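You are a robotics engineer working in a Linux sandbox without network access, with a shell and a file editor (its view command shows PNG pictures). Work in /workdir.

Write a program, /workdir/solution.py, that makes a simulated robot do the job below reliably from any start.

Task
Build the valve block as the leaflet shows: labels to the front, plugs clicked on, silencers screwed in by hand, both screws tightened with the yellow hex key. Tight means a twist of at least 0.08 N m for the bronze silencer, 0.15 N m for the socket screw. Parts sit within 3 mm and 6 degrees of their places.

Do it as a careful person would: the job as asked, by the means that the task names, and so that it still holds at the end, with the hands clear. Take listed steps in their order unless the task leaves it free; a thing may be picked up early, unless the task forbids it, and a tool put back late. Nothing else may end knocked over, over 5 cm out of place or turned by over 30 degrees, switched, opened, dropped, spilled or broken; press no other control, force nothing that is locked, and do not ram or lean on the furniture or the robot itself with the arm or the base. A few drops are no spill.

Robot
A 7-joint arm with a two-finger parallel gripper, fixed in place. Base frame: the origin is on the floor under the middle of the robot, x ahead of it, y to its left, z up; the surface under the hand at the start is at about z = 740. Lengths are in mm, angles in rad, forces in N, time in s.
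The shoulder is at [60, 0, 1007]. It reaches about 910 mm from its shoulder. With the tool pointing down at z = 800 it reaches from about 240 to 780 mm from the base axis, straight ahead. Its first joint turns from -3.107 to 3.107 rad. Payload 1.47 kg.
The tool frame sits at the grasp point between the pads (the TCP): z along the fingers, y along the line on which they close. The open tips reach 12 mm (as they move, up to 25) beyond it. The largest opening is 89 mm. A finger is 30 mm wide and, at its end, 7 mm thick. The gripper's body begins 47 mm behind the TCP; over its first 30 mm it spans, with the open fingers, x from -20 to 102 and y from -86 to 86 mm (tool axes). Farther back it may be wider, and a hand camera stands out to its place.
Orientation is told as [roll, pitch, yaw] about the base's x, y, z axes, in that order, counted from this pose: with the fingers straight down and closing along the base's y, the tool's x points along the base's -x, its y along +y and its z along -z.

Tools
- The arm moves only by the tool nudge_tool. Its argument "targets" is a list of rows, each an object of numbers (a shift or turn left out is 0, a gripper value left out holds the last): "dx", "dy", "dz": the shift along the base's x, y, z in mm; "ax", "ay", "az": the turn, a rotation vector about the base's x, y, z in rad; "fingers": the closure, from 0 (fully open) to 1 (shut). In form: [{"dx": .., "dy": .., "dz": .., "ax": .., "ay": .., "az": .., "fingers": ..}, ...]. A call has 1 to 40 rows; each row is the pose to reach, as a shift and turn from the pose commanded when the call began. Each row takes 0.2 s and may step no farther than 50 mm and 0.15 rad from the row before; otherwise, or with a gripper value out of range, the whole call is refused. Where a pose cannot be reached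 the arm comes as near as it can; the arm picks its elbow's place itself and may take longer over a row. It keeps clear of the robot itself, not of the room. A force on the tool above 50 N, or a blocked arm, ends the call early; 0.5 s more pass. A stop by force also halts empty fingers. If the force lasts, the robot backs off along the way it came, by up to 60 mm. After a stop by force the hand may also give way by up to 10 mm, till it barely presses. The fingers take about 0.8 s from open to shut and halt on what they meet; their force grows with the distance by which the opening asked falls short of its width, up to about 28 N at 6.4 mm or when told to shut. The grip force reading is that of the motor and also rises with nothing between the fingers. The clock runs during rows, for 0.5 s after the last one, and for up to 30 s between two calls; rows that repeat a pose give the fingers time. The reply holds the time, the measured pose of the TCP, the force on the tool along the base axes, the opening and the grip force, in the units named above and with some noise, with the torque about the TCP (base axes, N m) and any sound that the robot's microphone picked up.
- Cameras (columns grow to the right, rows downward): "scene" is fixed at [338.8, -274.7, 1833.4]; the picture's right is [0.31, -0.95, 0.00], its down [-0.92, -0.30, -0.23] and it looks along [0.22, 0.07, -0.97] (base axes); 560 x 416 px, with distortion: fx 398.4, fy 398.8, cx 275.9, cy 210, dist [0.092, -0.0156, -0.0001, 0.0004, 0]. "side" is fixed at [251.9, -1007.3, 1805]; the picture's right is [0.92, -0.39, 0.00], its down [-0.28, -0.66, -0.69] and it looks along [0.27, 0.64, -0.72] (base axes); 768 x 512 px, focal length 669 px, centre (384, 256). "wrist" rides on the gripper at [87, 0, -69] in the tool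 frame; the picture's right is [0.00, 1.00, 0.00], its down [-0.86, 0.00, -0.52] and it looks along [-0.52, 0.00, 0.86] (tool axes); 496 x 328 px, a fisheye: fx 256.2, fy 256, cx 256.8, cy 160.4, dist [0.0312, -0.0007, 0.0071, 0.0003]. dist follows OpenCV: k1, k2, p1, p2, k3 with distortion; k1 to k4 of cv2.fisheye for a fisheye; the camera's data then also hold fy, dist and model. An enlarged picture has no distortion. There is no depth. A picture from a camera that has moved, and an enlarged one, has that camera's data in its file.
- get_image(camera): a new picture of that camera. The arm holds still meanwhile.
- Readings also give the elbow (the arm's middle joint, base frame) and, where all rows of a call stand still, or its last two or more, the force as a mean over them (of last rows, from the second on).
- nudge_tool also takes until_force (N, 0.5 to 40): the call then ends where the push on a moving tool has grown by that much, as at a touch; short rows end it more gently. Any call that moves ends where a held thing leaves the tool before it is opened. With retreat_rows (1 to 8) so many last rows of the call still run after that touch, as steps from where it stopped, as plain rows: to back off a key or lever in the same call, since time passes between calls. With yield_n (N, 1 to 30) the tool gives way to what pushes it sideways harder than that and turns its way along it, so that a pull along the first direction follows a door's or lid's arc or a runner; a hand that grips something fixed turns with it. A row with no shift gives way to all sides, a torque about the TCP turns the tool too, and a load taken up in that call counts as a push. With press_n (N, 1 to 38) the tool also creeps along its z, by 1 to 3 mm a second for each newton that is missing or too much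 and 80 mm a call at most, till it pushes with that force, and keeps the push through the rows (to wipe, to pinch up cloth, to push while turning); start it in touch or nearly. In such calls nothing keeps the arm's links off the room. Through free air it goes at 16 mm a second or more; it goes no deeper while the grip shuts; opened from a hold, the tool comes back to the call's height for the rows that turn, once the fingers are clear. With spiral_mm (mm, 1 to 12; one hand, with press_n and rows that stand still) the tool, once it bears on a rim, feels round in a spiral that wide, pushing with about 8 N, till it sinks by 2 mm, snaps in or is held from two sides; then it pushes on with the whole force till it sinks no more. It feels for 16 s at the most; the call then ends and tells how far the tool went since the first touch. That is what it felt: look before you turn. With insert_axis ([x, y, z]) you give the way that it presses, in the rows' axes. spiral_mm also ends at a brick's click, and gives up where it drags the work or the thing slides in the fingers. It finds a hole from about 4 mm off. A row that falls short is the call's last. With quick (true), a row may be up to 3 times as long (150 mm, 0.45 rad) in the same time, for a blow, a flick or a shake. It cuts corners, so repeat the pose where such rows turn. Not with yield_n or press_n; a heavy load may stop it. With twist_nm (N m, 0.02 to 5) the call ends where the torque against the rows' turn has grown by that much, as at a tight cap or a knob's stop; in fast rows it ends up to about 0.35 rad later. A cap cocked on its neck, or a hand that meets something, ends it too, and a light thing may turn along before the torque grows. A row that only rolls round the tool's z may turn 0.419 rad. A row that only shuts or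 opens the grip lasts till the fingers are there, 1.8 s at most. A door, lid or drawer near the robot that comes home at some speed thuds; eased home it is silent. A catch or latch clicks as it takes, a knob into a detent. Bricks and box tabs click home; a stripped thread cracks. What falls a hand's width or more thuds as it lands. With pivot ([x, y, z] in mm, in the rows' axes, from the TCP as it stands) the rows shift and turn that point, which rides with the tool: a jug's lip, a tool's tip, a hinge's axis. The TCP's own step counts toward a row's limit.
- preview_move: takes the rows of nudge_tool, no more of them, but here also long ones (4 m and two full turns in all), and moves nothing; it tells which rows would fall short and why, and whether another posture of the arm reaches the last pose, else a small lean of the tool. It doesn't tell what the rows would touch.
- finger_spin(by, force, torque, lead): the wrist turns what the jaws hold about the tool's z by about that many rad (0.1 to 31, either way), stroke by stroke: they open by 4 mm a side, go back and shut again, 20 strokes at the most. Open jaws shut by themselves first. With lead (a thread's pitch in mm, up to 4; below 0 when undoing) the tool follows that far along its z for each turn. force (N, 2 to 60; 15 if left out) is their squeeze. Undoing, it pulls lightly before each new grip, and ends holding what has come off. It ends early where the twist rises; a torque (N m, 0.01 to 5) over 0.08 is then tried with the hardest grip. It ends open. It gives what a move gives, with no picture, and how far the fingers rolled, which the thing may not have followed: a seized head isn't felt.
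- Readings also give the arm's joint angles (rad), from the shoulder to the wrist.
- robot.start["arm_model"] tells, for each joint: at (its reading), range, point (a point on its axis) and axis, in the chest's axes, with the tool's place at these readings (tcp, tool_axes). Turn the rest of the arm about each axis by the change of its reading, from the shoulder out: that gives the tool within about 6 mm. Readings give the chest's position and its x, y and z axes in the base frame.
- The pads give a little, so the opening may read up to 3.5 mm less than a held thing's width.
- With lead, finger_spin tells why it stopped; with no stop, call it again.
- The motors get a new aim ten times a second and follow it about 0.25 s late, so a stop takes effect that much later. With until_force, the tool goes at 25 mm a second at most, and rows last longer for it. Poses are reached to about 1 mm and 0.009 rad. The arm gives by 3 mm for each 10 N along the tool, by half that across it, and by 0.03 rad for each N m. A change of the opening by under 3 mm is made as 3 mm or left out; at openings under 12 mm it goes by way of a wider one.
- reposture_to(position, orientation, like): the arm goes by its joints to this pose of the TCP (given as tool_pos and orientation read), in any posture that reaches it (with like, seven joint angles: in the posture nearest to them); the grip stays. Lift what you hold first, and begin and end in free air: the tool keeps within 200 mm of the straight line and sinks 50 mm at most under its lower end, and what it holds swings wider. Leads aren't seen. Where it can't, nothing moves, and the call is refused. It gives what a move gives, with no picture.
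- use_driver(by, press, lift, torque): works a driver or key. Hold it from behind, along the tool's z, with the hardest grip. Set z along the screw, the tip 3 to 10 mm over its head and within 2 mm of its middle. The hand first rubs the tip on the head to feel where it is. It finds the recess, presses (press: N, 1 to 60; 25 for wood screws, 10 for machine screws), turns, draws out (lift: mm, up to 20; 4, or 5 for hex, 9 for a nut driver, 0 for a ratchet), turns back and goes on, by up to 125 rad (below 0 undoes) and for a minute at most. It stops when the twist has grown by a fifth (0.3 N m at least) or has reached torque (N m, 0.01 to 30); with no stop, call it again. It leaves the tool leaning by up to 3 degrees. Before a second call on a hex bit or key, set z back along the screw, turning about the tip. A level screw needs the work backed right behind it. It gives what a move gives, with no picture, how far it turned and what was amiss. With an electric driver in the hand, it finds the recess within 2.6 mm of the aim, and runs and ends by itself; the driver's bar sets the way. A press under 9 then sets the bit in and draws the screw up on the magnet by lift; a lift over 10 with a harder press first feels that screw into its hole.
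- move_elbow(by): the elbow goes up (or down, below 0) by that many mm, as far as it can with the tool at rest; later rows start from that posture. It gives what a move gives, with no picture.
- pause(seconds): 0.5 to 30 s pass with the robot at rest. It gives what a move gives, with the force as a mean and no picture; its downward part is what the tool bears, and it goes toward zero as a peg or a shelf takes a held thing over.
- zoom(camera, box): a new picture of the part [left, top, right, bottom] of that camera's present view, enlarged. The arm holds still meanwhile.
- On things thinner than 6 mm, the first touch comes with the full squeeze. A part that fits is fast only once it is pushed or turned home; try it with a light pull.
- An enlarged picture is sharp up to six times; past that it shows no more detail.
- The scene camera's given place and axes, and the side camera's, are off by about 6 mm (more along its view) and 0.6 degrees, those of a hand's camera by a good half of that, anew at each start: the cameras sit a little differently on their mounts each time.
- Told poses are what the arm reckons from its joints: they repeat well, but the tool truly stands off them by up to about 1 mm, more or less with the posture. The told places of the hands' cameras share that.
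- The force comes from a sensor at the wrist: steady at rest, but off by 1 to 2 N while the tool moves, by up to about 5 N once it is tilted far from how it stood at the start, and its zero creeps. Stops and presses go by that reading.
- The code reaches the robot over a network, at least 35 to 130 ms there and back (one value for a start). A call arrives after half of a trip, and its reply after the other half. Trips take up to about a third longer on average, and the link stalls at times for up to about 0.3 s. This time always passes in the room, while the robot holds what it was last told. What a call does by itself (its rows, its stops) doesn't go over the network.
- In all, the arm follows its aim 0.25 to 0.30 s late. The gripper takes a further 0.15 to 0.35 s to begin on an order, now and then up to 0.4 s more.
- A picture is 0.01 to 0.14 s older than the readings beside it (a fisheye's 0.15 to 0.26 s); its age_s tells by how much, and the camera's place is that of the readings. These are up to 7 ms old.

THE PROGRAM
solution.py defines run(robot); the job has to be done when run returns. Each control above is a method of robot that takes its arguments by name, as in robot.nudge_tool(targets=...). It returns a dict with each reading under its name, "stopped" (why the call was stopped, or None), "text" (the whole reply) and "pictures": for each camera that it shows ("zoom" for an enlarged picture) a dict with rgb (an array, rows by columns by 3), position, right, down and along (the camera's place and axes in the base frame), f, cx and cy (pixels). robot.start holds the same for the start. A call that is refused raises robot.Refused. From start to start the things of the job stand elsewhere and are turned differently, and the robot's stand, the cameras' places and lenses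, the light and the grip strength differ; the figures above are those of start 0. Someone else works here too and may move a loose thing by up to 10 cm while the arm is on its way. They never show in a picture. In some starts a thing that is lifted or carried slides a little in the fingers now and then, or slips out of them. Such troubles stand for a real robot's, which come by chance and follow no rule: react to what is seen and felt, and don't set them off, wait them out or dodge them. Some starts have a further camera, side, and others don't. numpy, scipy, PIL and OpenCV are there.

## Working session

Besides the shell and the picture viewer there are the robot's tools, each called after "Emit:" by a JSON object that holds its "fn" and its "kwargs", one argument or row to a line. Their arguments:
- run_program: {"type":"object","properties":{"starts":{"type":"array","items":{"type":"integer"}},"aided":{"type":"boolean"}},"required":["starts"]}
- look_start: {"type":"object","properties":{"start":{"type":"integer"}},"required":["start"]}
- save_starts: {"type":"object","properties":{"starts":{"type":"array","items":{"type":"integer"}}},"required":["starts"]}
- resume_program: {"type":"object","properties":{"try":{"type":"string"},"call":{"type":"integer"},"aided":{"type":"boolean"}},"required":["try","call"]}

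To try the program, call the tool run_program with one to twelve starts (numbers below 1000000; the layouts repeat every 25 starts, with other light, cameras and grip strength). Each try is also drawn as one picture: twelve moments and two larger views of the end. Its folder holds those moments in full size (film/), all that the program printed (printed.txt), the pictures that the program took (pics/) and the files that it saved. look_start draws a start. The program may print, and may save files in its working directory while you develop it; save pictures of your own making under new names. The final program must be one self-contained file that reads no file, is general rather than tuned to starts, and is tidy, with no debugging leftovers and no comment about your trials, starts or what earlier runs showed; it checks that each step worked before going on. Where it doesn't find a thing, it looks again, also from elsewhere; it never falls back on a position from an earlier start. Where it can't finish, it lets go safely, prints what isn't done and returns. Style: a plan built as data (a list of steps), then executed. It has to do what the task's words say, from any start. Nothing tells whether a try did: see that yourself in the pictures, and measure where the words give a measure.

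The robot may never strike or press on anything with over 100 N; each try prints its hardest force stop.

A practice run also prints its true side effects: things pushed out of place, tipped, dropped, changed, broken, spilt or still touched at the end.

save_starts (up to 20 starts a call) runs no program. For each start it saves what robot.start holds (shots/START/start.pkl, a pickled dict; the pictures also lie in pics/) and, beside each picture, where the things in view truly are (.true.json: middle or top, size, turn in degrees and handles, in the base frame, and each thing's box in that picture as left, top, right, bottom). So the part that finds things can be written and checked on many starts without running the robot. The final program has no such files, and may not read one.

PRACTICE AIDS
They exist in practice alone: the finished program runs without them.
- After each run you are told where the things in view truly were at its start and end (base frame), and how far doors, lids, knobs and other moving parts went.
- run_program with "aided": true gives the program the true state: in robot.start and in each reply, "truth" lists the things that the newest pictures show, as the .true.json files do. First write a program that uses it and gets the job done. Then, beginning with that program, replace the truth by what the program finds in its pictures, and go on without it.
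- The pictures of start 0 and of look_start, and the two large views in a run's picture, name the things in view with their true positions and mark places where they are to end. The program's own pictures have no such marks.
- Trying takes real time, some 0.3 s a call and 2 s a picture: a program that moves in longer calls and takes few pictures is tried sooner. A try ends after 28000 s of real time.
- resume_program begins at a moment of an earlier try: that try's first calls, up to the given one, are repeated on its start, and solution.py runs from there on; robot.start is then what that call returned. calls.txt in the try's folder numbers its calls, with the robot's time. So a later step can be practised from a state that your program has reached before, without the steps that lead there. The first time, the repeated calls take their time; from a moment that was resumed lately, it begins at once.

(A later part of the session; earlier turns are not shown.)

Emit:
{"fn": "run_program", "kwargs": {
  "starts": [0,9,3,10]
}}

```text
start 0: the program ran to its end; ended at 905 s after 777 calls; force stops 0; side effects: none; picture: runs/024_start0/film.png
truly, at the start (base frame, mm): air valve middle [752.0, 191.0, 760.0], turned -117.0 degrees; air valve middle [770.0, 118.0, 760.0], turned -109.0 degrees; air valve middle [658.0, 73.0, 760.0], turned -76.0 degrees; blanking block middle [676.0, 314.0, 757.0], turned 173.0 degrees; clamp bar middle [390.0, -218.0, 747.0], turned 39.0 degrees; indicator plug middle [536.0, 89.0, 749.0], turned 167.0 degrees; indicator plug middle [698.0, 125.0, 753.0], turned -64.0 degrees; indicator plug middle [645.0, 10.0, 753.0], turned -99.0 degrees; bronze silencer middle [554.0, -422.0, 778.0], turned -101.0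 degrees; socket screw middle [538.0, -505.0, 761.0], turned -101.0 degrees; bronze silencer middle [546.0, -463.0, 778.0], turned -101.0 degrees; socket screw middle [531.0, -546.0, 761.0], turned -101.0 degrees
truly, at the end (base frame, mm): air valve middle [752.0, 191.0, 760.0], turned -117.0 degrees; air valve middle [770.0, 118.0, 760.0], turned -109.0 degrees; air valve middle [658.0, 73.0, 760.0], turned -76.0 degrees; blanking block middle [676.0, 314.0, 757.0], turned 173.0 degrees; clamp bar middle [390.0, -218.0, 747.0], turned 39.0 degrees; indicator plug middle [536.0, 89.0, 749.0], turned 167.0 degrees; indicator plug middle [698.0, 125.0, 753.0], turned -64.0 degrees; indicator plug middle [645.0, 10.0, 753.0], turned -99.0 degrees; bronze silencer middle [554.0, -421.0, 778.0], turned 107.0 degrees; socket screw middle [538.0, -505.0, 761.0], turned -100.0 degrees; bronze silencer middle [546.0, -464.0, 778.0], turned -101.0 degrees; socket screw middle [531.0, -546.0, 761.0], turned -100.0 degrees
[120] start the left silencer in its port: the silencer does not go into its seat
[204] start the left silencer in its port: the silencer does not go into its seat
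[306] start the left silencer in its port: the silencer does not go into its seat
[390] start the left silencer in its port: the silencer does not go into its seat
[491] start the left silencer in its port: the silencer does not go into its seat
[575] start the left silencer in its port: the silencer does not go into its seat
[679] start the left silencer in its port: the silencer does not go into its seat
[763] start the left silencer in its port: the silencer does not go into its seat
[777] Not done from step 1 start the left silencer in its port

start 9: the program ran to its end; ended at 298 s after 150 calls; force stops 0; side effects: none; picture: runs/024_start9/film.png
truly, at the start (base frame, mm): air valve middle [757.0, 340.0, 760.0], turned -74.0 degrees; air valve middle [695.0, 270.0, 760.0], turned -113.0 degrees; air valve middle [723.0, 169.0, 760.0], turned -91.0 degrees; blanking block middle [670.0, 368.0, 757.0], turned -9.0 degrees; clamp bar middle [482.0, 246.0, 747.0], turned -139.0 degrees; indicator plug middle [592.0, 292.0, 753.0], turned -93.0 degrees; indicator plug middle [634.0, 227.0, 753.0], turned -58.0 degrees; indicator plug middle [501.0, 81.0, 753.0], turned -115.0 degrees; bronze silencer middle [537.0, -258.0, 778.0], turned -55.0 degrees; socket screw middle [585.0, -327.0, 761.0], turned -55.0 degrees; bronze silencer middle [561.0, -292.0, 778.0], turned -55.0 degrees; socket screw middle [609.0, -361.0, 761.0], turned -55.0 degrees
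truly, at the end (base frame, mm): air valve middle [757.0, 340.0, 760.0], turned -74.0 degrees; air valve middle [695.0, 270.0, 760.0], turned -113.0 degrees; air valve middle [723.0, 169.0, 760.0], turned -91.0 degrees; blanking block middle [670.0, 368.0, 757.0], turned -9.0 degrees; clamp bar middle [482.0, 246.0, 747.0], turned -139.0 degrees; indicator plug middle [592.0, 292.0, 753.0], turned -93.0 degrees; indicator plug middle [634.0, 227.0, 753.0], turned -58.0 degrees; indicator plug middle [501.0, 81.0, 753.0], turned -115.0 degrees; bronze silencer middle [658.0, 72.0, 789.0], turned -121.0 degrees; socket screw middle [585.0, -327.0, 761.0], turned -55.0 degrees; bronze silencer middle [561.0, -292.0, 778.0], turned -55.0 degrees; socket screw middle [609.0, -361.0, 761.0], turned -55.0 degrees; t-handle hex key middle [725.0, -220.0, 801.0], turned -106.0 degrees; key holder middle [725.0, -220.0, 766.0], turned -106.0 degrees; parts holder middle [573.0, -309.0, 753.0], turned -55.0 degrees; leaflet middle [900.0, 58.0, 873.0], turned -97.0 degrees
[84] screw the left silencer tight by hand: the hand did not turn: None
[93] screw the left silencer tight by hand: the hand did not turn: None
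[102] screw the left silencer tight by hand: the hand did not turn: None
[111] screw the left silencer tight by hand: the hand did not turn: None
[120] screw the left silencer tight by hand: the hand did not turn: None
[129] screw the left silencer tight by hand: the hand did not turn: None
[138] screw the left silencer tight by hand: the hand did not turn: None
[147] screw the left silencer tight by hand: the hand did not turn: None
[150] Not done from step 2 screw the left silencer tight by hand

start 3: the program ran to its end; ended at 311 s after 150 calls; force stops 0; side effects: none; picture: runs/024_start3/film.png
truly, at the start (base frame, mm): air valve middle [712.0, 275.0, 760.0], turned 81.0 degrees; air valve middle [660.0, 139.0, 760.0], turned -71.0 degrees; air valve middle [721.0, 94.0, 760.0], turned -89.0 degrees; blanking block middle [574.0, 289.0, 757.0], turned -7.0 degrees; clamp bar middle [433.0, -122.0, 747.0], turned 62.0 degrees; indicator plug middle [550.0, 186.0, 753.0], turned -109.0 degrees; indicator plug middle [603.0, 183.0, 753.0], turned -80.0 degrees; indicator plug middle [522.0, -12.0, 749.0], turned -19.0 degrees; bronze silencer middle [524.0, -375.0, 778.0], turned -55.0 degrees; socket screw middle [571.0, -444.0, 761.0], turned -55.0 degrees; bronze silencer middle [547.0, -409.0, 778.0], turned -55.0 degrees; socket screw middle [595.0, -479.0, 761.0], turned -55.0 degrees; parts holder middle [559.0, -427.0, 753.0], turned -55.0 degrees; t-handle hex key middle [735.0, -366.0, 801.0], turned -108.0 degrees; key holder middle [735.0, -366.0, 766.0], turned -108.0 degrees
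truly, at the end (base frame, mm): air valve middle [712.0, 275.0, 760.0], turned 81.0 degrees; air valve middle [660.0, 139.0, 760.0], turned -71.0 degrees; air valve middle [721.0, 94.0, 760.0], turned -89.0 degrees; blanking block middle [574.0, 289.0, 757.0], turned -7.0 degrees; clamp bar middle [433.0, -122.0, 747.0], turned 62.0 degrees; indicator plug middle [550.0, 186.0, 753.0], turned -109.0 degrees; indicator plug middle [603.0, 183.0, 753.0], turned -80.0 degrees; indicator plug middle [522.0, -12.0, 749.0], turned -19.0 degrees; bronze silencer middle [658.0, -28.0, 789.0], turned -60.0 degrees; socket screw middle [571.0, -444.0, 761.0], turned -55.0 degrees; bronze silencer middle [547.0, -409.0, 778.0], turned -55.0 degrees; socket screw middle [595.0, -478.0, 761.0], turned -55.0 degrees; leaflet middle [881.0, -18.0, 873.0], turned -91.0 degrees
[84] screw the left silencer tight by hand: the hand did not turn: None
[93] screw the left silencer tight by hand: the hand did not turn: None
[102] screw the left silencer tight by hand: the hand did not turn: None
[111] screw the left silencer tight by hand: the hand did not turn: None
[120] screw the left silencer tight by hand: the hand did not turn: None
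[129] screw the left silencer tight by hand: the hand did not turn: None
[138] screw the left silencer tight by hand: the hand did not turn: None
[147] screw the left silencer tight by hand: the hand did not turn: None
[150] Not done from step 2 screw the left silencer tight by hand

start 10: the program ran to its end; ended at 1432 s after 841 calls; force stops 0; side effects: none; picture: runs/024_start10/film.png
truly, at the start (base frame, mm): air valve middle [799.0, 184.0, 760.0], turned -112.0 degrees; air valve middle [786.0, 33.0, 760.0], turned -127.0 degrees; air valve middle [687.0, 127.0, 760.0], turned 121.0 degrees; blanking block middle [688.0, 258.0, 757.0], turned -97.0 degrees; clamp bar middle [430.0, -113.0, 747.0], turned 132.0 degrees; indicator plug middle [686.0, 213.0, 753.0], turned -67.0 degrees; indicator plug middle [654.0, 68.0, 749.0], turned -147.0 degrees; indicator plug middle [726.0, 48.0, 753.0], turned -67.0 degrees; bronze silencer middle [499.0, -326.0, 778.0], turned -74.0 degrees; socket screw middle [522.0, -407.0, 761.0], turned -74.0 degrees; bronze silencer middle [510.0, -366.0, 778.0], turned -74.0 degrees; socket screw middle [534.0, -447.0, 761.0], turned -74.0 degrees; t-handle hex key middle [625.0, -403.0, 801.0], turned -126.0 degrees; parts holder middle [516.0, -386.0, 753.0], turned -74.0 degrees; key holder middle [625.0, -403.0, 766.0], turned -126.0 degrees
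truly, at the end (base frame, mm): air valve middle [641.0, -146.0, 796.0], turned -90.0 degrees; air valve middle [641.0, -113.0, 796.0], turned -89.0 degrees; air valve middle [641.0, -82.0, 796.0], turned -90.0 degrees; blanking block middle [640.0, -178.0, 793.0], turned -90.0 degrees; clamp bar middle [627.0, -129.0, 817.0], turned 90.0 degrees; indicator plug middle [655.0, -146.0, 823.0], turned -90.0 degrees; indicator plug middle [655.0, -113.0, 823.0], turned 90.0 degrees; indicator plug middle [654.0, -82.0, 823.0], turned 90.0 degrees; bronze silencer middle [658.0, -28.0, 789.0], turned -71.0 degrees; socket screw middle [628.0, -52.0, 819.0], turned -46.0 degrees; bronze silencer middle [658.0, -232.0, 789.0], turned -2.0 degrees; socket screw middle [628.0, -208.0, 820.0], turned 173.0 degrees
[704] tighten the right screw with the key: the hand did not turn: None
[746] tighten the right screw with the key: the hex key has slid in the fingers
[753] tighten the right screw with the key: the hex key did not touch its seat
[761] tighten the right screw with the key: the hex key did not touch its seat
[769] tighten the right screw with the key: the hex key did not touch its seat
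[777] tighten the right screw with the key: the hex key did not touch its seat
[785] tighten the right screw with the key: the hex key did not touch its seat
[793] tighten the right screw with the key: the hex key did not touch its seat
[841] Not done from step 21 tighten the right screw with the key
```

```bash
cd /workdir; L(){ grep -v "noticed\|calib " runs/$1/log.txt | sed 's/stopped in row [0-9]*: the //' | cut -c1-${3:-170} | sed -n "$2"; }; echo S0; L 024_start0 '2,32p'; echo S9; L 024_start9 '/step 2/,+14p' 260; echo S10; L 024_start10 '/step 21/,+46p' 220
```

```text
S0
  26   34.7 calibrated 0.282 <[ 639.9 -179.8  776. ] yaw 1.58 zz 1.00> <[ 86.3  -3.8 -65.3] yaw 1.57 zz 0.85>
  26   34.7 ==== step 1 start the left silencer in its port cpu 31
  29   66.0 examined silencer <[ 552.4 -422.5  766. ] yaw -2.62 zz 1.00> P(a543 s1.00 p0.90 e0.94 m275) [(1, 0)]
  29   66.0 pick silencer <[ 552.4 -422.4  766. ] yaw -0.65 zz 1.00> 19 <[ 0.  0. 41.] yaw 1.57 zz -1.00> None
  32   70.6 before closing P(a613 s1.00 p0.85 e0.93 m258) 0.397
  37   78.8 base manifold [-1.03  0.09  0.01] P(a8835 s0.50 p0.99 e0.83 m702)
  37   78.8 held 0 [-0.12 -0.1  -0.  ][ 0.001  0.005 -0.   ] P(a591 s0.96 p0.80 e0.85 m211) P(a591 s0.96 p0.80 e0.85 m211)
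  41   85.5 rim 0.047 force on the tool changed by as much as was asked
  43   86.5 base manifold [-0.73  0.56  0.02] P(a9381 s0.49 p0.99 e0.78 m670)
  43   86.5 held 0 [-0.03 -0.02 -0.  ][ 0.001  0.002 -0.001] P(a590 s0.96 p0.80 e0.89 m229) P(a590 s0.96 p0.80 e0.89 m229)
  44   88.2 over [0. 0. 0.] [0.29 0.09 9.78]
  45   89.9 tap [0. 0. 0.] [ 0.59 -0.11  7.08] [ 0.3 -0.1  0.4]
  47   90.9 base manifold [-0.95  0.42  0.01] P(a9355 s0.51 p0.97 e0.78 m632)
  47   90.9 held 0 [0.06 0.04 0.  ][ 0.    -0.001  0.   ] P(a589 s0.96 p0.81 e0.87 m219) P(a589 s0.96 p0.81 e0.87 m219)
  49   93.8 over [-0.3  0.   0. ] [-0.66 -0.06  9.29]
  50   95.4 tap [-0.3  0.   0. ] [-0.76 -0.26  6.99] [0.1 0.1 0.5]
  52   96.5 base manifold [-0.98  0.75  0.02] P(a8986 s0.49 p0.98 e0.77 m610)
  52   96.5 held 0 [-0.01  0.03  0.  ][-0. -0.  0.] P(a589 s0.96 p0.83 e0.86 m218) P(a589 s0.96 p0.83 e0.86 m218)
  54   99.2 over [0.  0.6 0. ] [0.74 1.5  8.98]
  55  100.9 tap [0.  0.6 0. ] [0.34 1.   6.88] [ 0.  -0.1  0.4]
  57  101.9 base manifold [-0.88  0.41  0.01] P(a9160 s0.50 p0.96 e0.72 m518)
  57  101.9 held 0 [-0.01 -0.   -0.  ][-0.001  0.     0.001] P(a591 s0.96 p0.80 e0.85 m212) P(a591 s0.96 p0.80 e0.85 m212)
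  59  104.6 over [ 0.  -0.6  0. ] [ 0.5  -0.3   9.79]
  60  106.3 tap [ 0.  -0.6  0. ] [ 0.1  -1.2   6.99] [-0.3  0.5  0.8]
  62  107.3 base manifold [-0.9   0.52  0.  ] P(a9176 s0.51 p0.99 e0.84 m728)
  62  107.3 held 0 [0.02 0.01 0.  ][-0.001 -0.002  0.001] P(a592 s0.97 p0.81 e0.86 m218) P(a592 s0.97 p0.81 e0.86 m218)
  64  110.0 over [-0.6  0.3  0. ] [-0.69  1.01  9.6 ]
  65  111.7 tap [-0.6  0.3  0. ] [-0.11  0.7   7.  ] [ 0.  -0.3  0.6]
  67  112.7 base manifold [-0.79  0.53  0.01] P(a9096 s0.49 p0.96 e0.71 m499)
  67  112.7 held 0 [-0.02  0.03 -0.  ][-0.001  0.001  0.001] P(a591 s0.97 p0.82 e0.86 m218) P(a591 s0.97 p0.82 e0.86 m218)
  69  115.5 over [ 1.2 -0.3  0. ] [1.66 0.59 9.39]
S9
  51   92.1 ==== step 2 screw the left silencer tight by hand cpu 33
  54   96.5 measured silencer [-0.14 -0.28  0.01] [-0.05 -0.06  4.  ][ 0.    -0.     0.002] P(a557 s1.00 p0.85 e0.96 m283)
  57  108.8 wind 3.665 0.001 [ 0.8 -0.1  0.1] None
  62  125.8 wind 3.665 0.000 [ 0.6 -0.1 -2.3] None
  67  142.5 wind 3.665 -0.030 [ 0.8 -0.1 -2.4] None
  72  159.7 wind 3.665 0.000 [-0.6  0.1 -0.1] None
  77  176.2 wind 3.665 0.092 [-1.4  2.9 -0.1] None
  82  184.3 wind 6.478 -0.080 [-0.1 -0.1 -0.3] torque grew by the amount asked
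  84  188.7 >> out of reach, approached as far as the arm can: row 8 (row 8: joint 7 at its end (1 is at the shoulder); short by 0.0 mm and 0.087 rad)
  84  188.7 !! screw the left silencer tight by hand: the hand did not turn: None
  88  194.5 measured silencer [-0.03 -0.23 -0.  ] [ 0.   -0.11  0.13][ 0.001 -0.     0.002] P(a560 s1.00 p0.84 e0.95 m274)
  91  198.7 wind 6.295 -0.130 [0.1 0.1 0.3] torque grew by the amount asked
  93  202.3 >> out of reach, approached as far as the arm can: row 8 (row 8: joint 7 at its end (1 is at the shoulder); short by 0.0 mm and 0.314 rad)
  93  202.3 !! screw the left silencer tight by hand: the hand did not turn: None
  97  209.0 measured silencer [ 0.   -0.72  0.  ] [ 0.01 -0.14  0.07][ 0.001 -0.     0.003] P(a560 s1.00 p0.84 e0.96 m279)
 150  297.8 !! Not done from step 2 screw the left silencer tight by hand
S10
 623 1081.2 ==== step 21 tighten the right screw with the key cpu 119
 627 1088.6 base manifold [0.85 0.19 0.01] P(a2388 s0.36 p0.96 e0.90 m834)
 627 1088.6 held 0 [0.01 0.14 0.11][-0.     0.001 -0.002] P(a1797 s0.55 p0.94 e0.95 m395) P(a1797 s0.55 p0.94 e0.95 m395)
 631 1093.9 rim 0.198 force on the tool changed by as much as was asked
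 634 1095.8 base manifold [ 0.91 -0.03  0.01] P(a2327 s0.35 p0.96 e0.91 m834)
 634 1095.8 held 0 [0.12 0.09 0.02][-0.001  0.001 -0.003] P(a2204 s0.67 p0.94 e0.92 m415) P(a2204 s0.67 p0.94 e0.92 m415)
 636 1098.0 over [0. 0. 0.] [ 0.83 -0.22  7.41]
 637 1099.7 tap [0. 0. 0.] [-0.29 -0.71  3.91] [-1.1 -0.2  0.3]
 641 1112.8 wind 3.058 0.021 [-1.   0.1 -2.9] None
 646 1118.9 base manifold [ 0.93  0.03 -0.  ] P(a3580 s0.41 p0.92 e0.99 m859)
 646 1118.9 held 0 [0.26 0.02 0.02][-0.002 -0.003 -0.005] P(a1794 s0.55 p0.94 e0.97 m401) P(a1794 s0.55 p0.94 e0.97 m401)
 648 1121.1 over [0. 0. 0.] [-0.38 -0.87  7.65]
 649 1123.5 tap [0. 0. 0.] [-0.44 -0.55  0.05] [-0.7  0.3  0.6]
 650 1126.2 wind 0.438 -0.000 [-0.8  0.4  0.2] torque grew by the amount asked
 651 1127.2 wind 0.518 0.060 [-0.8  0.4  0.4] None
 652 1128.1 wind 0.598 0.060 [-0.8  0.3  0.5] None
 653 1129.1 wind 0.678 0.059 [-1.   0.4  0.4] None
 654 1130.0 wind 0.758 0.060 [-0.8  0.2  0.3] None
 655 1131.0 wind 0.838 0.060 [-1.1  0.2  0.1] None
 656 1132.0 wind 0.918 0.059 [-0.8  0.8  0.4] None
 657 1132.9 wind 0.998 0.059 [-1.2  0.5  0.5] None
 658 1133.9 wind 1.078 0.050 [-0.7  0.4  0.3] None
 659 1134.8 wind 1.158 0.060 [-1.   0.6  0.2] None
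 660 1135.8 wind 1.238 0.060 [-0.7  0.3  0.3] None
 661 1136.7 wind 1.318 0.052 [-0.9 -0.8  0.2] None
 662 1137.7 wind 1.398 0.061 [-1.2 -1.   0. ] None
 663 1138.7 wind 1.478 0.063 [-0.8 -1.6  0.1] None
 664 1139.6 wind 1.558 0.072 [-0.9 -1.5  0.3] None
 665 1140.6 wind 1.638 0.072 [-0.8 -1.2  0.5] None
 666 1141.5 wind 1.718 0.064 [-0.8 -2.1 -0.1] None
 667 1142.5 wind 1.798 0.064 [-0.8 -2.8  0.3] None
 668 1143.5 wind 1.878 0.062 [-1.  -1.1  0.5] None
 669 1144.4 wind 1.958 0.063 [-0.7 -2.2  0.4] None
 670 1145.4 wind 2.038 0.074 [-0.6 -2.6 -1.2] None
 671 1146.3 wind 2.118 0.084 [ 0.  -2.7 -1.5] None
 672 1147.3 wind 2.198 0.074 [-0.3 -2.2 -1.8] None
 673 1148.2 wind 2.278 0.073 [-0.9 -1.8 -0.2] None
 674 1149.2 wind 2.358 0.082 [-0.8 -1.4 -0.2] None
 675 1150.2 wind 2.438 0.093 [-1.1 -1.6 -0.1] None
 676 1151.1 wind 2.518 0.083 [-0.6 -2.1 -1.9] None
 677 1152.1 wind 2.598 0.103 [-0.6 -2.  -2.5] None
 678 1153.0 wind 2.678 0.094 [-2.2 -1.1  0.2] None
 679 1154.0 wind 2.758 0.112 [-0.2 -1.7 -2.6] None
 680 1155.0 wind 2.838 0.112 [-0.8 -1.4 -2.1] None
 681 1155.9 wind 2.918 0.091 [-0.5 -0.5 -1.7] None
 682 1156.9 wind 2.998 0.092 [-1.4 -0.1 -1.7] None
 683 1157.8 wind 3.078 0.112 [-0.3 -1.2 -2.3] None
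 841 1432.4 !! Not done from step 21 tighten the right screw with the key
```

```bash
cd /workdir && L(){ grep -v "noticed\|calib " runs/$1/log.txt | sed 's/stopped in row [0-9]*: the //' | cut -c1-${3:-170} | sed -n "$2"; }; L 024_start10 '/^ 684/,$p' 230 | awk '!/ wind /||NR%4==0' | head -60; echo; L 024_start10 '/step 20/,/step 21/p' | grep -v "wind\|base"; grep "calib" runs/024_start0/log.txt
```

```text
 689 1164.8 base manifold [ 1.34  0.1  -0.  ] P(a3325 s0.38 p0.96 e1.00 m659)
 689 1164.8 held 0 [-0.64  0.06  0.01][-0.001  0.007 -0.003] P(a1805 s0.55 p0.95 e0.93 m384) P(a1805 s0.55 p0.95 e0.93 m384)
 691 1167.0 over [0. 0. 0.] [0.33 0.66 7.28]
 692 1168.6 tap [0. 0. 0.] [0.6  0.44 5.28] [-0.7  0.2  0.6]
 698 1175.2 base manifold [0.42 0.12 0.01] P(a7637 s0.75 p0.97 e0.98 m1450)
 698 1175.2 held 0 [-0.07  0.1   0.  ][-0.001  0.001 -0.002] P(a1846 s0.56 p0.94 e0.97 m405) P(a1846 s0.56 p0.94 e0.97 m405)
 699 1177.8 over [-0.3  0.   0. ] [-0.01  0.08  6.97]
 700 1180.1 tap [-0.3  0.   0. ] [ 0.14 -0.69  0.07] [-0.8 -0.3  1.2]
 704 1186.5 >> out of reach, approached as far as the arm can: row 9 (row 9: joint 7 at its end (1 is at the shoulder); short by 0.0 mm and 0.087 rad)
 704 1186.5 !! tighten the right screw with the key: the hand did not turn: None
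 709 1193.6 base manifold [0.99 0.31 0.01] P(a2656 s0.40 p0.97 e0.88 m810)
 709 1193.6 held 1 [2.48 0.64 2.04][-0.001 -0.018 -0.007] P(a1770 s0.54 p0.96 e0.50 m164) P(a1696 s0.52 p0.96 e0.59 m206)
 713 1202.0 rim -0.412 force on the tool changed by as much as was asked
 716 1203.9 base manifold [0.95 0.14 0.01] P(a3149 s0.40 p1.00 e0.96 m873)
 716 1203.9 held 0 [ 0.13 -0.35 -0.01][ 0.003 -0.005  0.002] P(a1974 s0.60 p0.95 e0.61 m234) P(a1974 s0.60 p0.95 e0.61 m234)
 718 1209.1 over [0. 0. 0.] [0.85 0.28 6.67]
 719 1210.4 tap [0. 0. 0.] [ 0.15 -1.02  4.57] [-0.6  0.3  0.1]
 725 1217.0 base manifold [ 0.66  0.01 -0.  ] P(a5405 s0.53 p0.96 e0.96 m1018)
 725 1217.0 held 2 [14.51  0.07  0.7 ][ 0.002 -0.152  0.005] P(a1803 s0.54 p0.96 e0.55 m188) P(a2016 s0.60 p0.98 e0.61 m253)
 727 1223.5 over [0.  0.3 0. ] [0.53 0.31 7.15]
 728 1225.1 tap [0.  0.3 0. ] [0.13 0.31 3.65] [-0.6  0.3  0.5]
 731 1236.1 wind 3.421 0.020 [-1.8 -0.7  0.4] None
 736 1242.1 base manifold [ 0.69 -0.35 -0.01] P(a4267 s0.48 p0.92 e0.96 m789)
 736 1242.1 held 5 [ 9.24 -0.1   0.88][ 0.003 -0.097 -0.003] P(a2812 s0.84 p0.99 e0.60 m325) P(a2853 s0.85 p0.99 e0.69 m379)
 738 1247.9 over [0. 0. 0.] [0.03 0.31 7.21]
 739 1250.5 tap [0. 0. 0.] [ 0.03  0.41 -3.39] [-0.8  0.  -0.1]
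 745 1264.0 base manifold [ 0.91  0.29 -0.  ] P(a5454 s0.55 p0.75 e0.95 m717)
 745 1264.0 held 2 [ 7.01 -0.06  1.62][ 0.001 -0.078 -0.004] P(a2892 s0.86 p0.98 e0.77 m453) P(a2860 s0.85 p0.98 e0.85 m496)
 746 1268.5 !! tighten the right screw with the key: the hex key has slid in the fingers
 749 1271.5 base manifold [ 0.46 -0.02  0.01] P(a3827 s0.54 p0.98 e0.96 m1120)
 749 1271.5 held 0 [-0.31  0.2   0.21][-0.004  0.001 -0.007] P(a2836 s0.84 p0.98 e0.76 m434) P(a2836 s0.84 p0.98 e0.76 m434)
 753 1281.2 !! tighten the right screw with the key: the hex key did not touch its seat
 756 1283.5 base manifold [0.19 0.12 0.01] P(a3668 s0.53 p1.00 e0.95 m1096)
 756 1283.5 held 0 [-0.94  0.06  0.1 ][-0.004  0.009 -0.006] P(a2815 s0.84 p0.98 e0.79 m453) P(a2815 s0.84 p0.98 e0.79 m453)
 761 1294.3 !! tighten the right screw with the key: the hex key did not touch its seat
 764 1296.7 base manifold [0.81 0.09 0.01] P(a5043 s0.56 p1.00 e0.89 m1020)
 764 1296.7 held 0 [-1.12 -0.09  0.  ][-0.002  0.012 -0.003] P(a2850 s0.85 p0.97 e0.75 m427) P(a2850 s0.85 p0.97 e0.75 m427)
 769 1307.4 !! tighten the right screw with the key: the hex key did not touch its seat
 772 1309.8 base manifold [ 0.39 -0.22  0.01] P(a3631 s0.53 p1.00 e0.98 m1166)
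 772 1309.8 held 0 [-0.5  -0.11 -0.  ][0.002 0.006 0.001] P(a2853 s0.85 p0.98 e0.79 m458) P(a2853 s0.85 p0.98 e0.79 m458)
 777 1321.2 !! tighten the right screw with the key: the hex key did not touch its seat
 780 1323.5 base manifold [0.69 0.75 0.01] P(a5038 s0.53 p1.00 e0.90 m1021)
 780 1323.5 held 0 [-1.46 -0.1  -0.1 ][0.002 0.016 0.003] P(a2859 s0.85 p0.98 e0.76 m440) P(a2859 s0.85 p0.98 e0.76 m440)
 785 1334.7 !! tighten the right screw with the key: the hex key did not touch its seat
 788 1337.1 base manifold [0.67 0.2  0.01] P(a4906 s0.52 p0.99 e0.90 m1006)
 788 1337.1 held 0 [-0.79 -0.09 -0.12][0.002 0.009 0.003] P(a2861 s0.85 p0.98 e0.77 m443) P(a2861 s0.85 p0.98 e0.77 m443)
 793 1348.0 !! tighten the right screw with the key: the hex key did not touch its seat
 796 1352.1 base key holder [ 0.33  0.11 -0.  ] P(a4850 s1.00 p0.96 e0.89 m778)
 796 1352.1 held 0 [ 0.77  0.06 -0.02][ 0.003 -0.008  0.007] P(a2780 s0.82 p0.98 e0.74 m382) P(a2780 s0.82 p0.98 e0.74 m382)
 799 1358.5 rim 3.832 None
 800 1358.5 base key holder [0.15 0.28 0.  ] P(a4782 s1.00 p0.99 e0.89 m798)
 800 1358.5 held 0 [-3.26  0.16 -0.09][-0.001  0.037 -0.002] P(a2869 s0.85 p0.99 e0.77 m456) P(a2869 s0.85 p0.99 e0.77 m456)
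 802 1363.5 over [0. 0. 0.] [-0.06 -0.31 46.39]
 803 1365.3 tap [0. 0. 0.] [ 0.7  -0.73 43.49] [-0.7  0.1  0.7]
 805 1366.3 base key holder [ 0.25  0.06 -0.  ] P(a4843 s1.00 p0.99 e0.88 m801)
 805 1366.3 held 0 [-2.32  0.09 -0.06][-0.     0.025 -0.001] P(a2875 s0.85 p0.98 e0.76 m451) P(a2875 s0.85 p0.98 e0.76 m451)
 807 1371.3 over [-0.3  0.3  0. ] [-0.85  0.61 46.16]
 808 1372.8 tap [-0.3  0.3  0. ] [ 0.15  0.41 43.86] [-0.7  0.1  0.2]
 810 1373.7 base key holder [-0.17  0.18 -0.  ] P(a4864 s1.00 p0.99 e0.86 m781)
 810 1373.7 held 2 [ 8.85 -0.25 -0.28][ 0.002 -0.091  0.004] P(a2521 s0.74 p0.96 e0.71 m343) P(a2919 s0.87 p0.96 e0.78 m415)

 542  969.2 ==== step 20 tighten the left screw with the key cpu 117
 545  974.6 examined hex key <[ 624.2 -403.   747.9] yaw -2.20 zz 1.00> P(a2873 s1.00 p0.95 e0.86 m432) [(0, 0)]
 545  974.6 pick hex key <[ 624.4 -403.1  747.8] yaw 0.94 zz 1.00> 76 <[  0.    0.  104.7] yaw -1.57 zz -1.00> None
 548  979.1 before closing P(a3147 s0.99 p0.90 e0.94 m479) 0.572
 555  988.7 held 0 [ 0.14 -0.18  0.1 ][-0.006 -0.005 -0.006] P(a784 s0.24 p0.85 e0.88 m243) P(a784 s0.24 p0.85 e0.88 m243)
 559  994.0 rim 0.144 force on the tool changed by as much as was asked
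 562  995.9 held 0 [ 0.05 -0.36  0.  ][0.    0.001 0.002] P(a1283 s0.39 p0.91 e0.92 m315) P(a1283 s0.39 p0.91 e0.92 m315)
 564  998.0 over [0. 0. 0.] [0.27 0.44 7.1 ]
 565  999.7 tap [0. 0. 0.] [0.37 0.42 3.5 ] [-0.8  0.2  0.9]
 571 1006.3 held 0 [ 0.08 -0.32  0.02][ 0.005 -0.002  0.013] P(a1248 s0.38 p0.93 e0.92 m321) P(a1248 s0.38 p0.93 e0.92 m321)
 573 1009.9 over [-0.3 -0.3  0. ] [-0.37  0.24  7.52]
 574 1011.7 tap [-0.3 -0.3  0. ] [0.21 0.49 3.52] [-0.6  0.3  0.8]
 583 1029.2 held 0 [0.07 0.18 0.01][ 0.001 -0.     0.007] P(a1280 s0.39 p0.90 e0.98 m343) P(a1280 s0.39 p0.90 e0.98 m343)
 585 1031.3 over [0. 0. 0.] [-0.46 -0.08  7.54]
 586 1033.2 tap [0. 0. 0.] [-0.65  0.2   3.14] [-1.   0.7 -0.3]
 594 1048.6 held 0 [0.08 0.08 0.02][ 0.001 -0.002  0.004] P(a1277 s0.39 p0.89 e0.97 m336) P(a1277 s0.39 p0.89 e0.97 m336)
 596 1050.8 over [0. 0. 0.] [ 0.27 -0.67  7.32]
 597 1052.5 tap [0. 0. 0.] [-0.55 -0.22  3.12] [-1.7  0.7  0.1]
 623 1081.2 measured screw [-0.22  0.2   0.02] [-0.04 -0.23 -0.3 ][ 0.    -0.    -0.003] P(a173 s1.00 p0.72 e0.92 m71)
 623 1081.2 ==== step 21 tighten the right screw with the key cpu 119
  26   34.7 calib 5 0.806
  26   34.7 calib 5 0.737
  26   34.7 calib 5 0.664
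  26   34.7 calib 5 0.720
  26   34.7 calib 2 0.805
  26   34.7 calib 2 0.736
  26   34.7 calib 2 0.771
  26   34.7 calib 2 0.716
  26   34.7 calibrated 0.282 <[ 639.9 -179.8  776. ] yaw 1.58 zz 1.00> <[ 86.3  -3.8 -65.3] yaw 1.57 zz 0.85>
```

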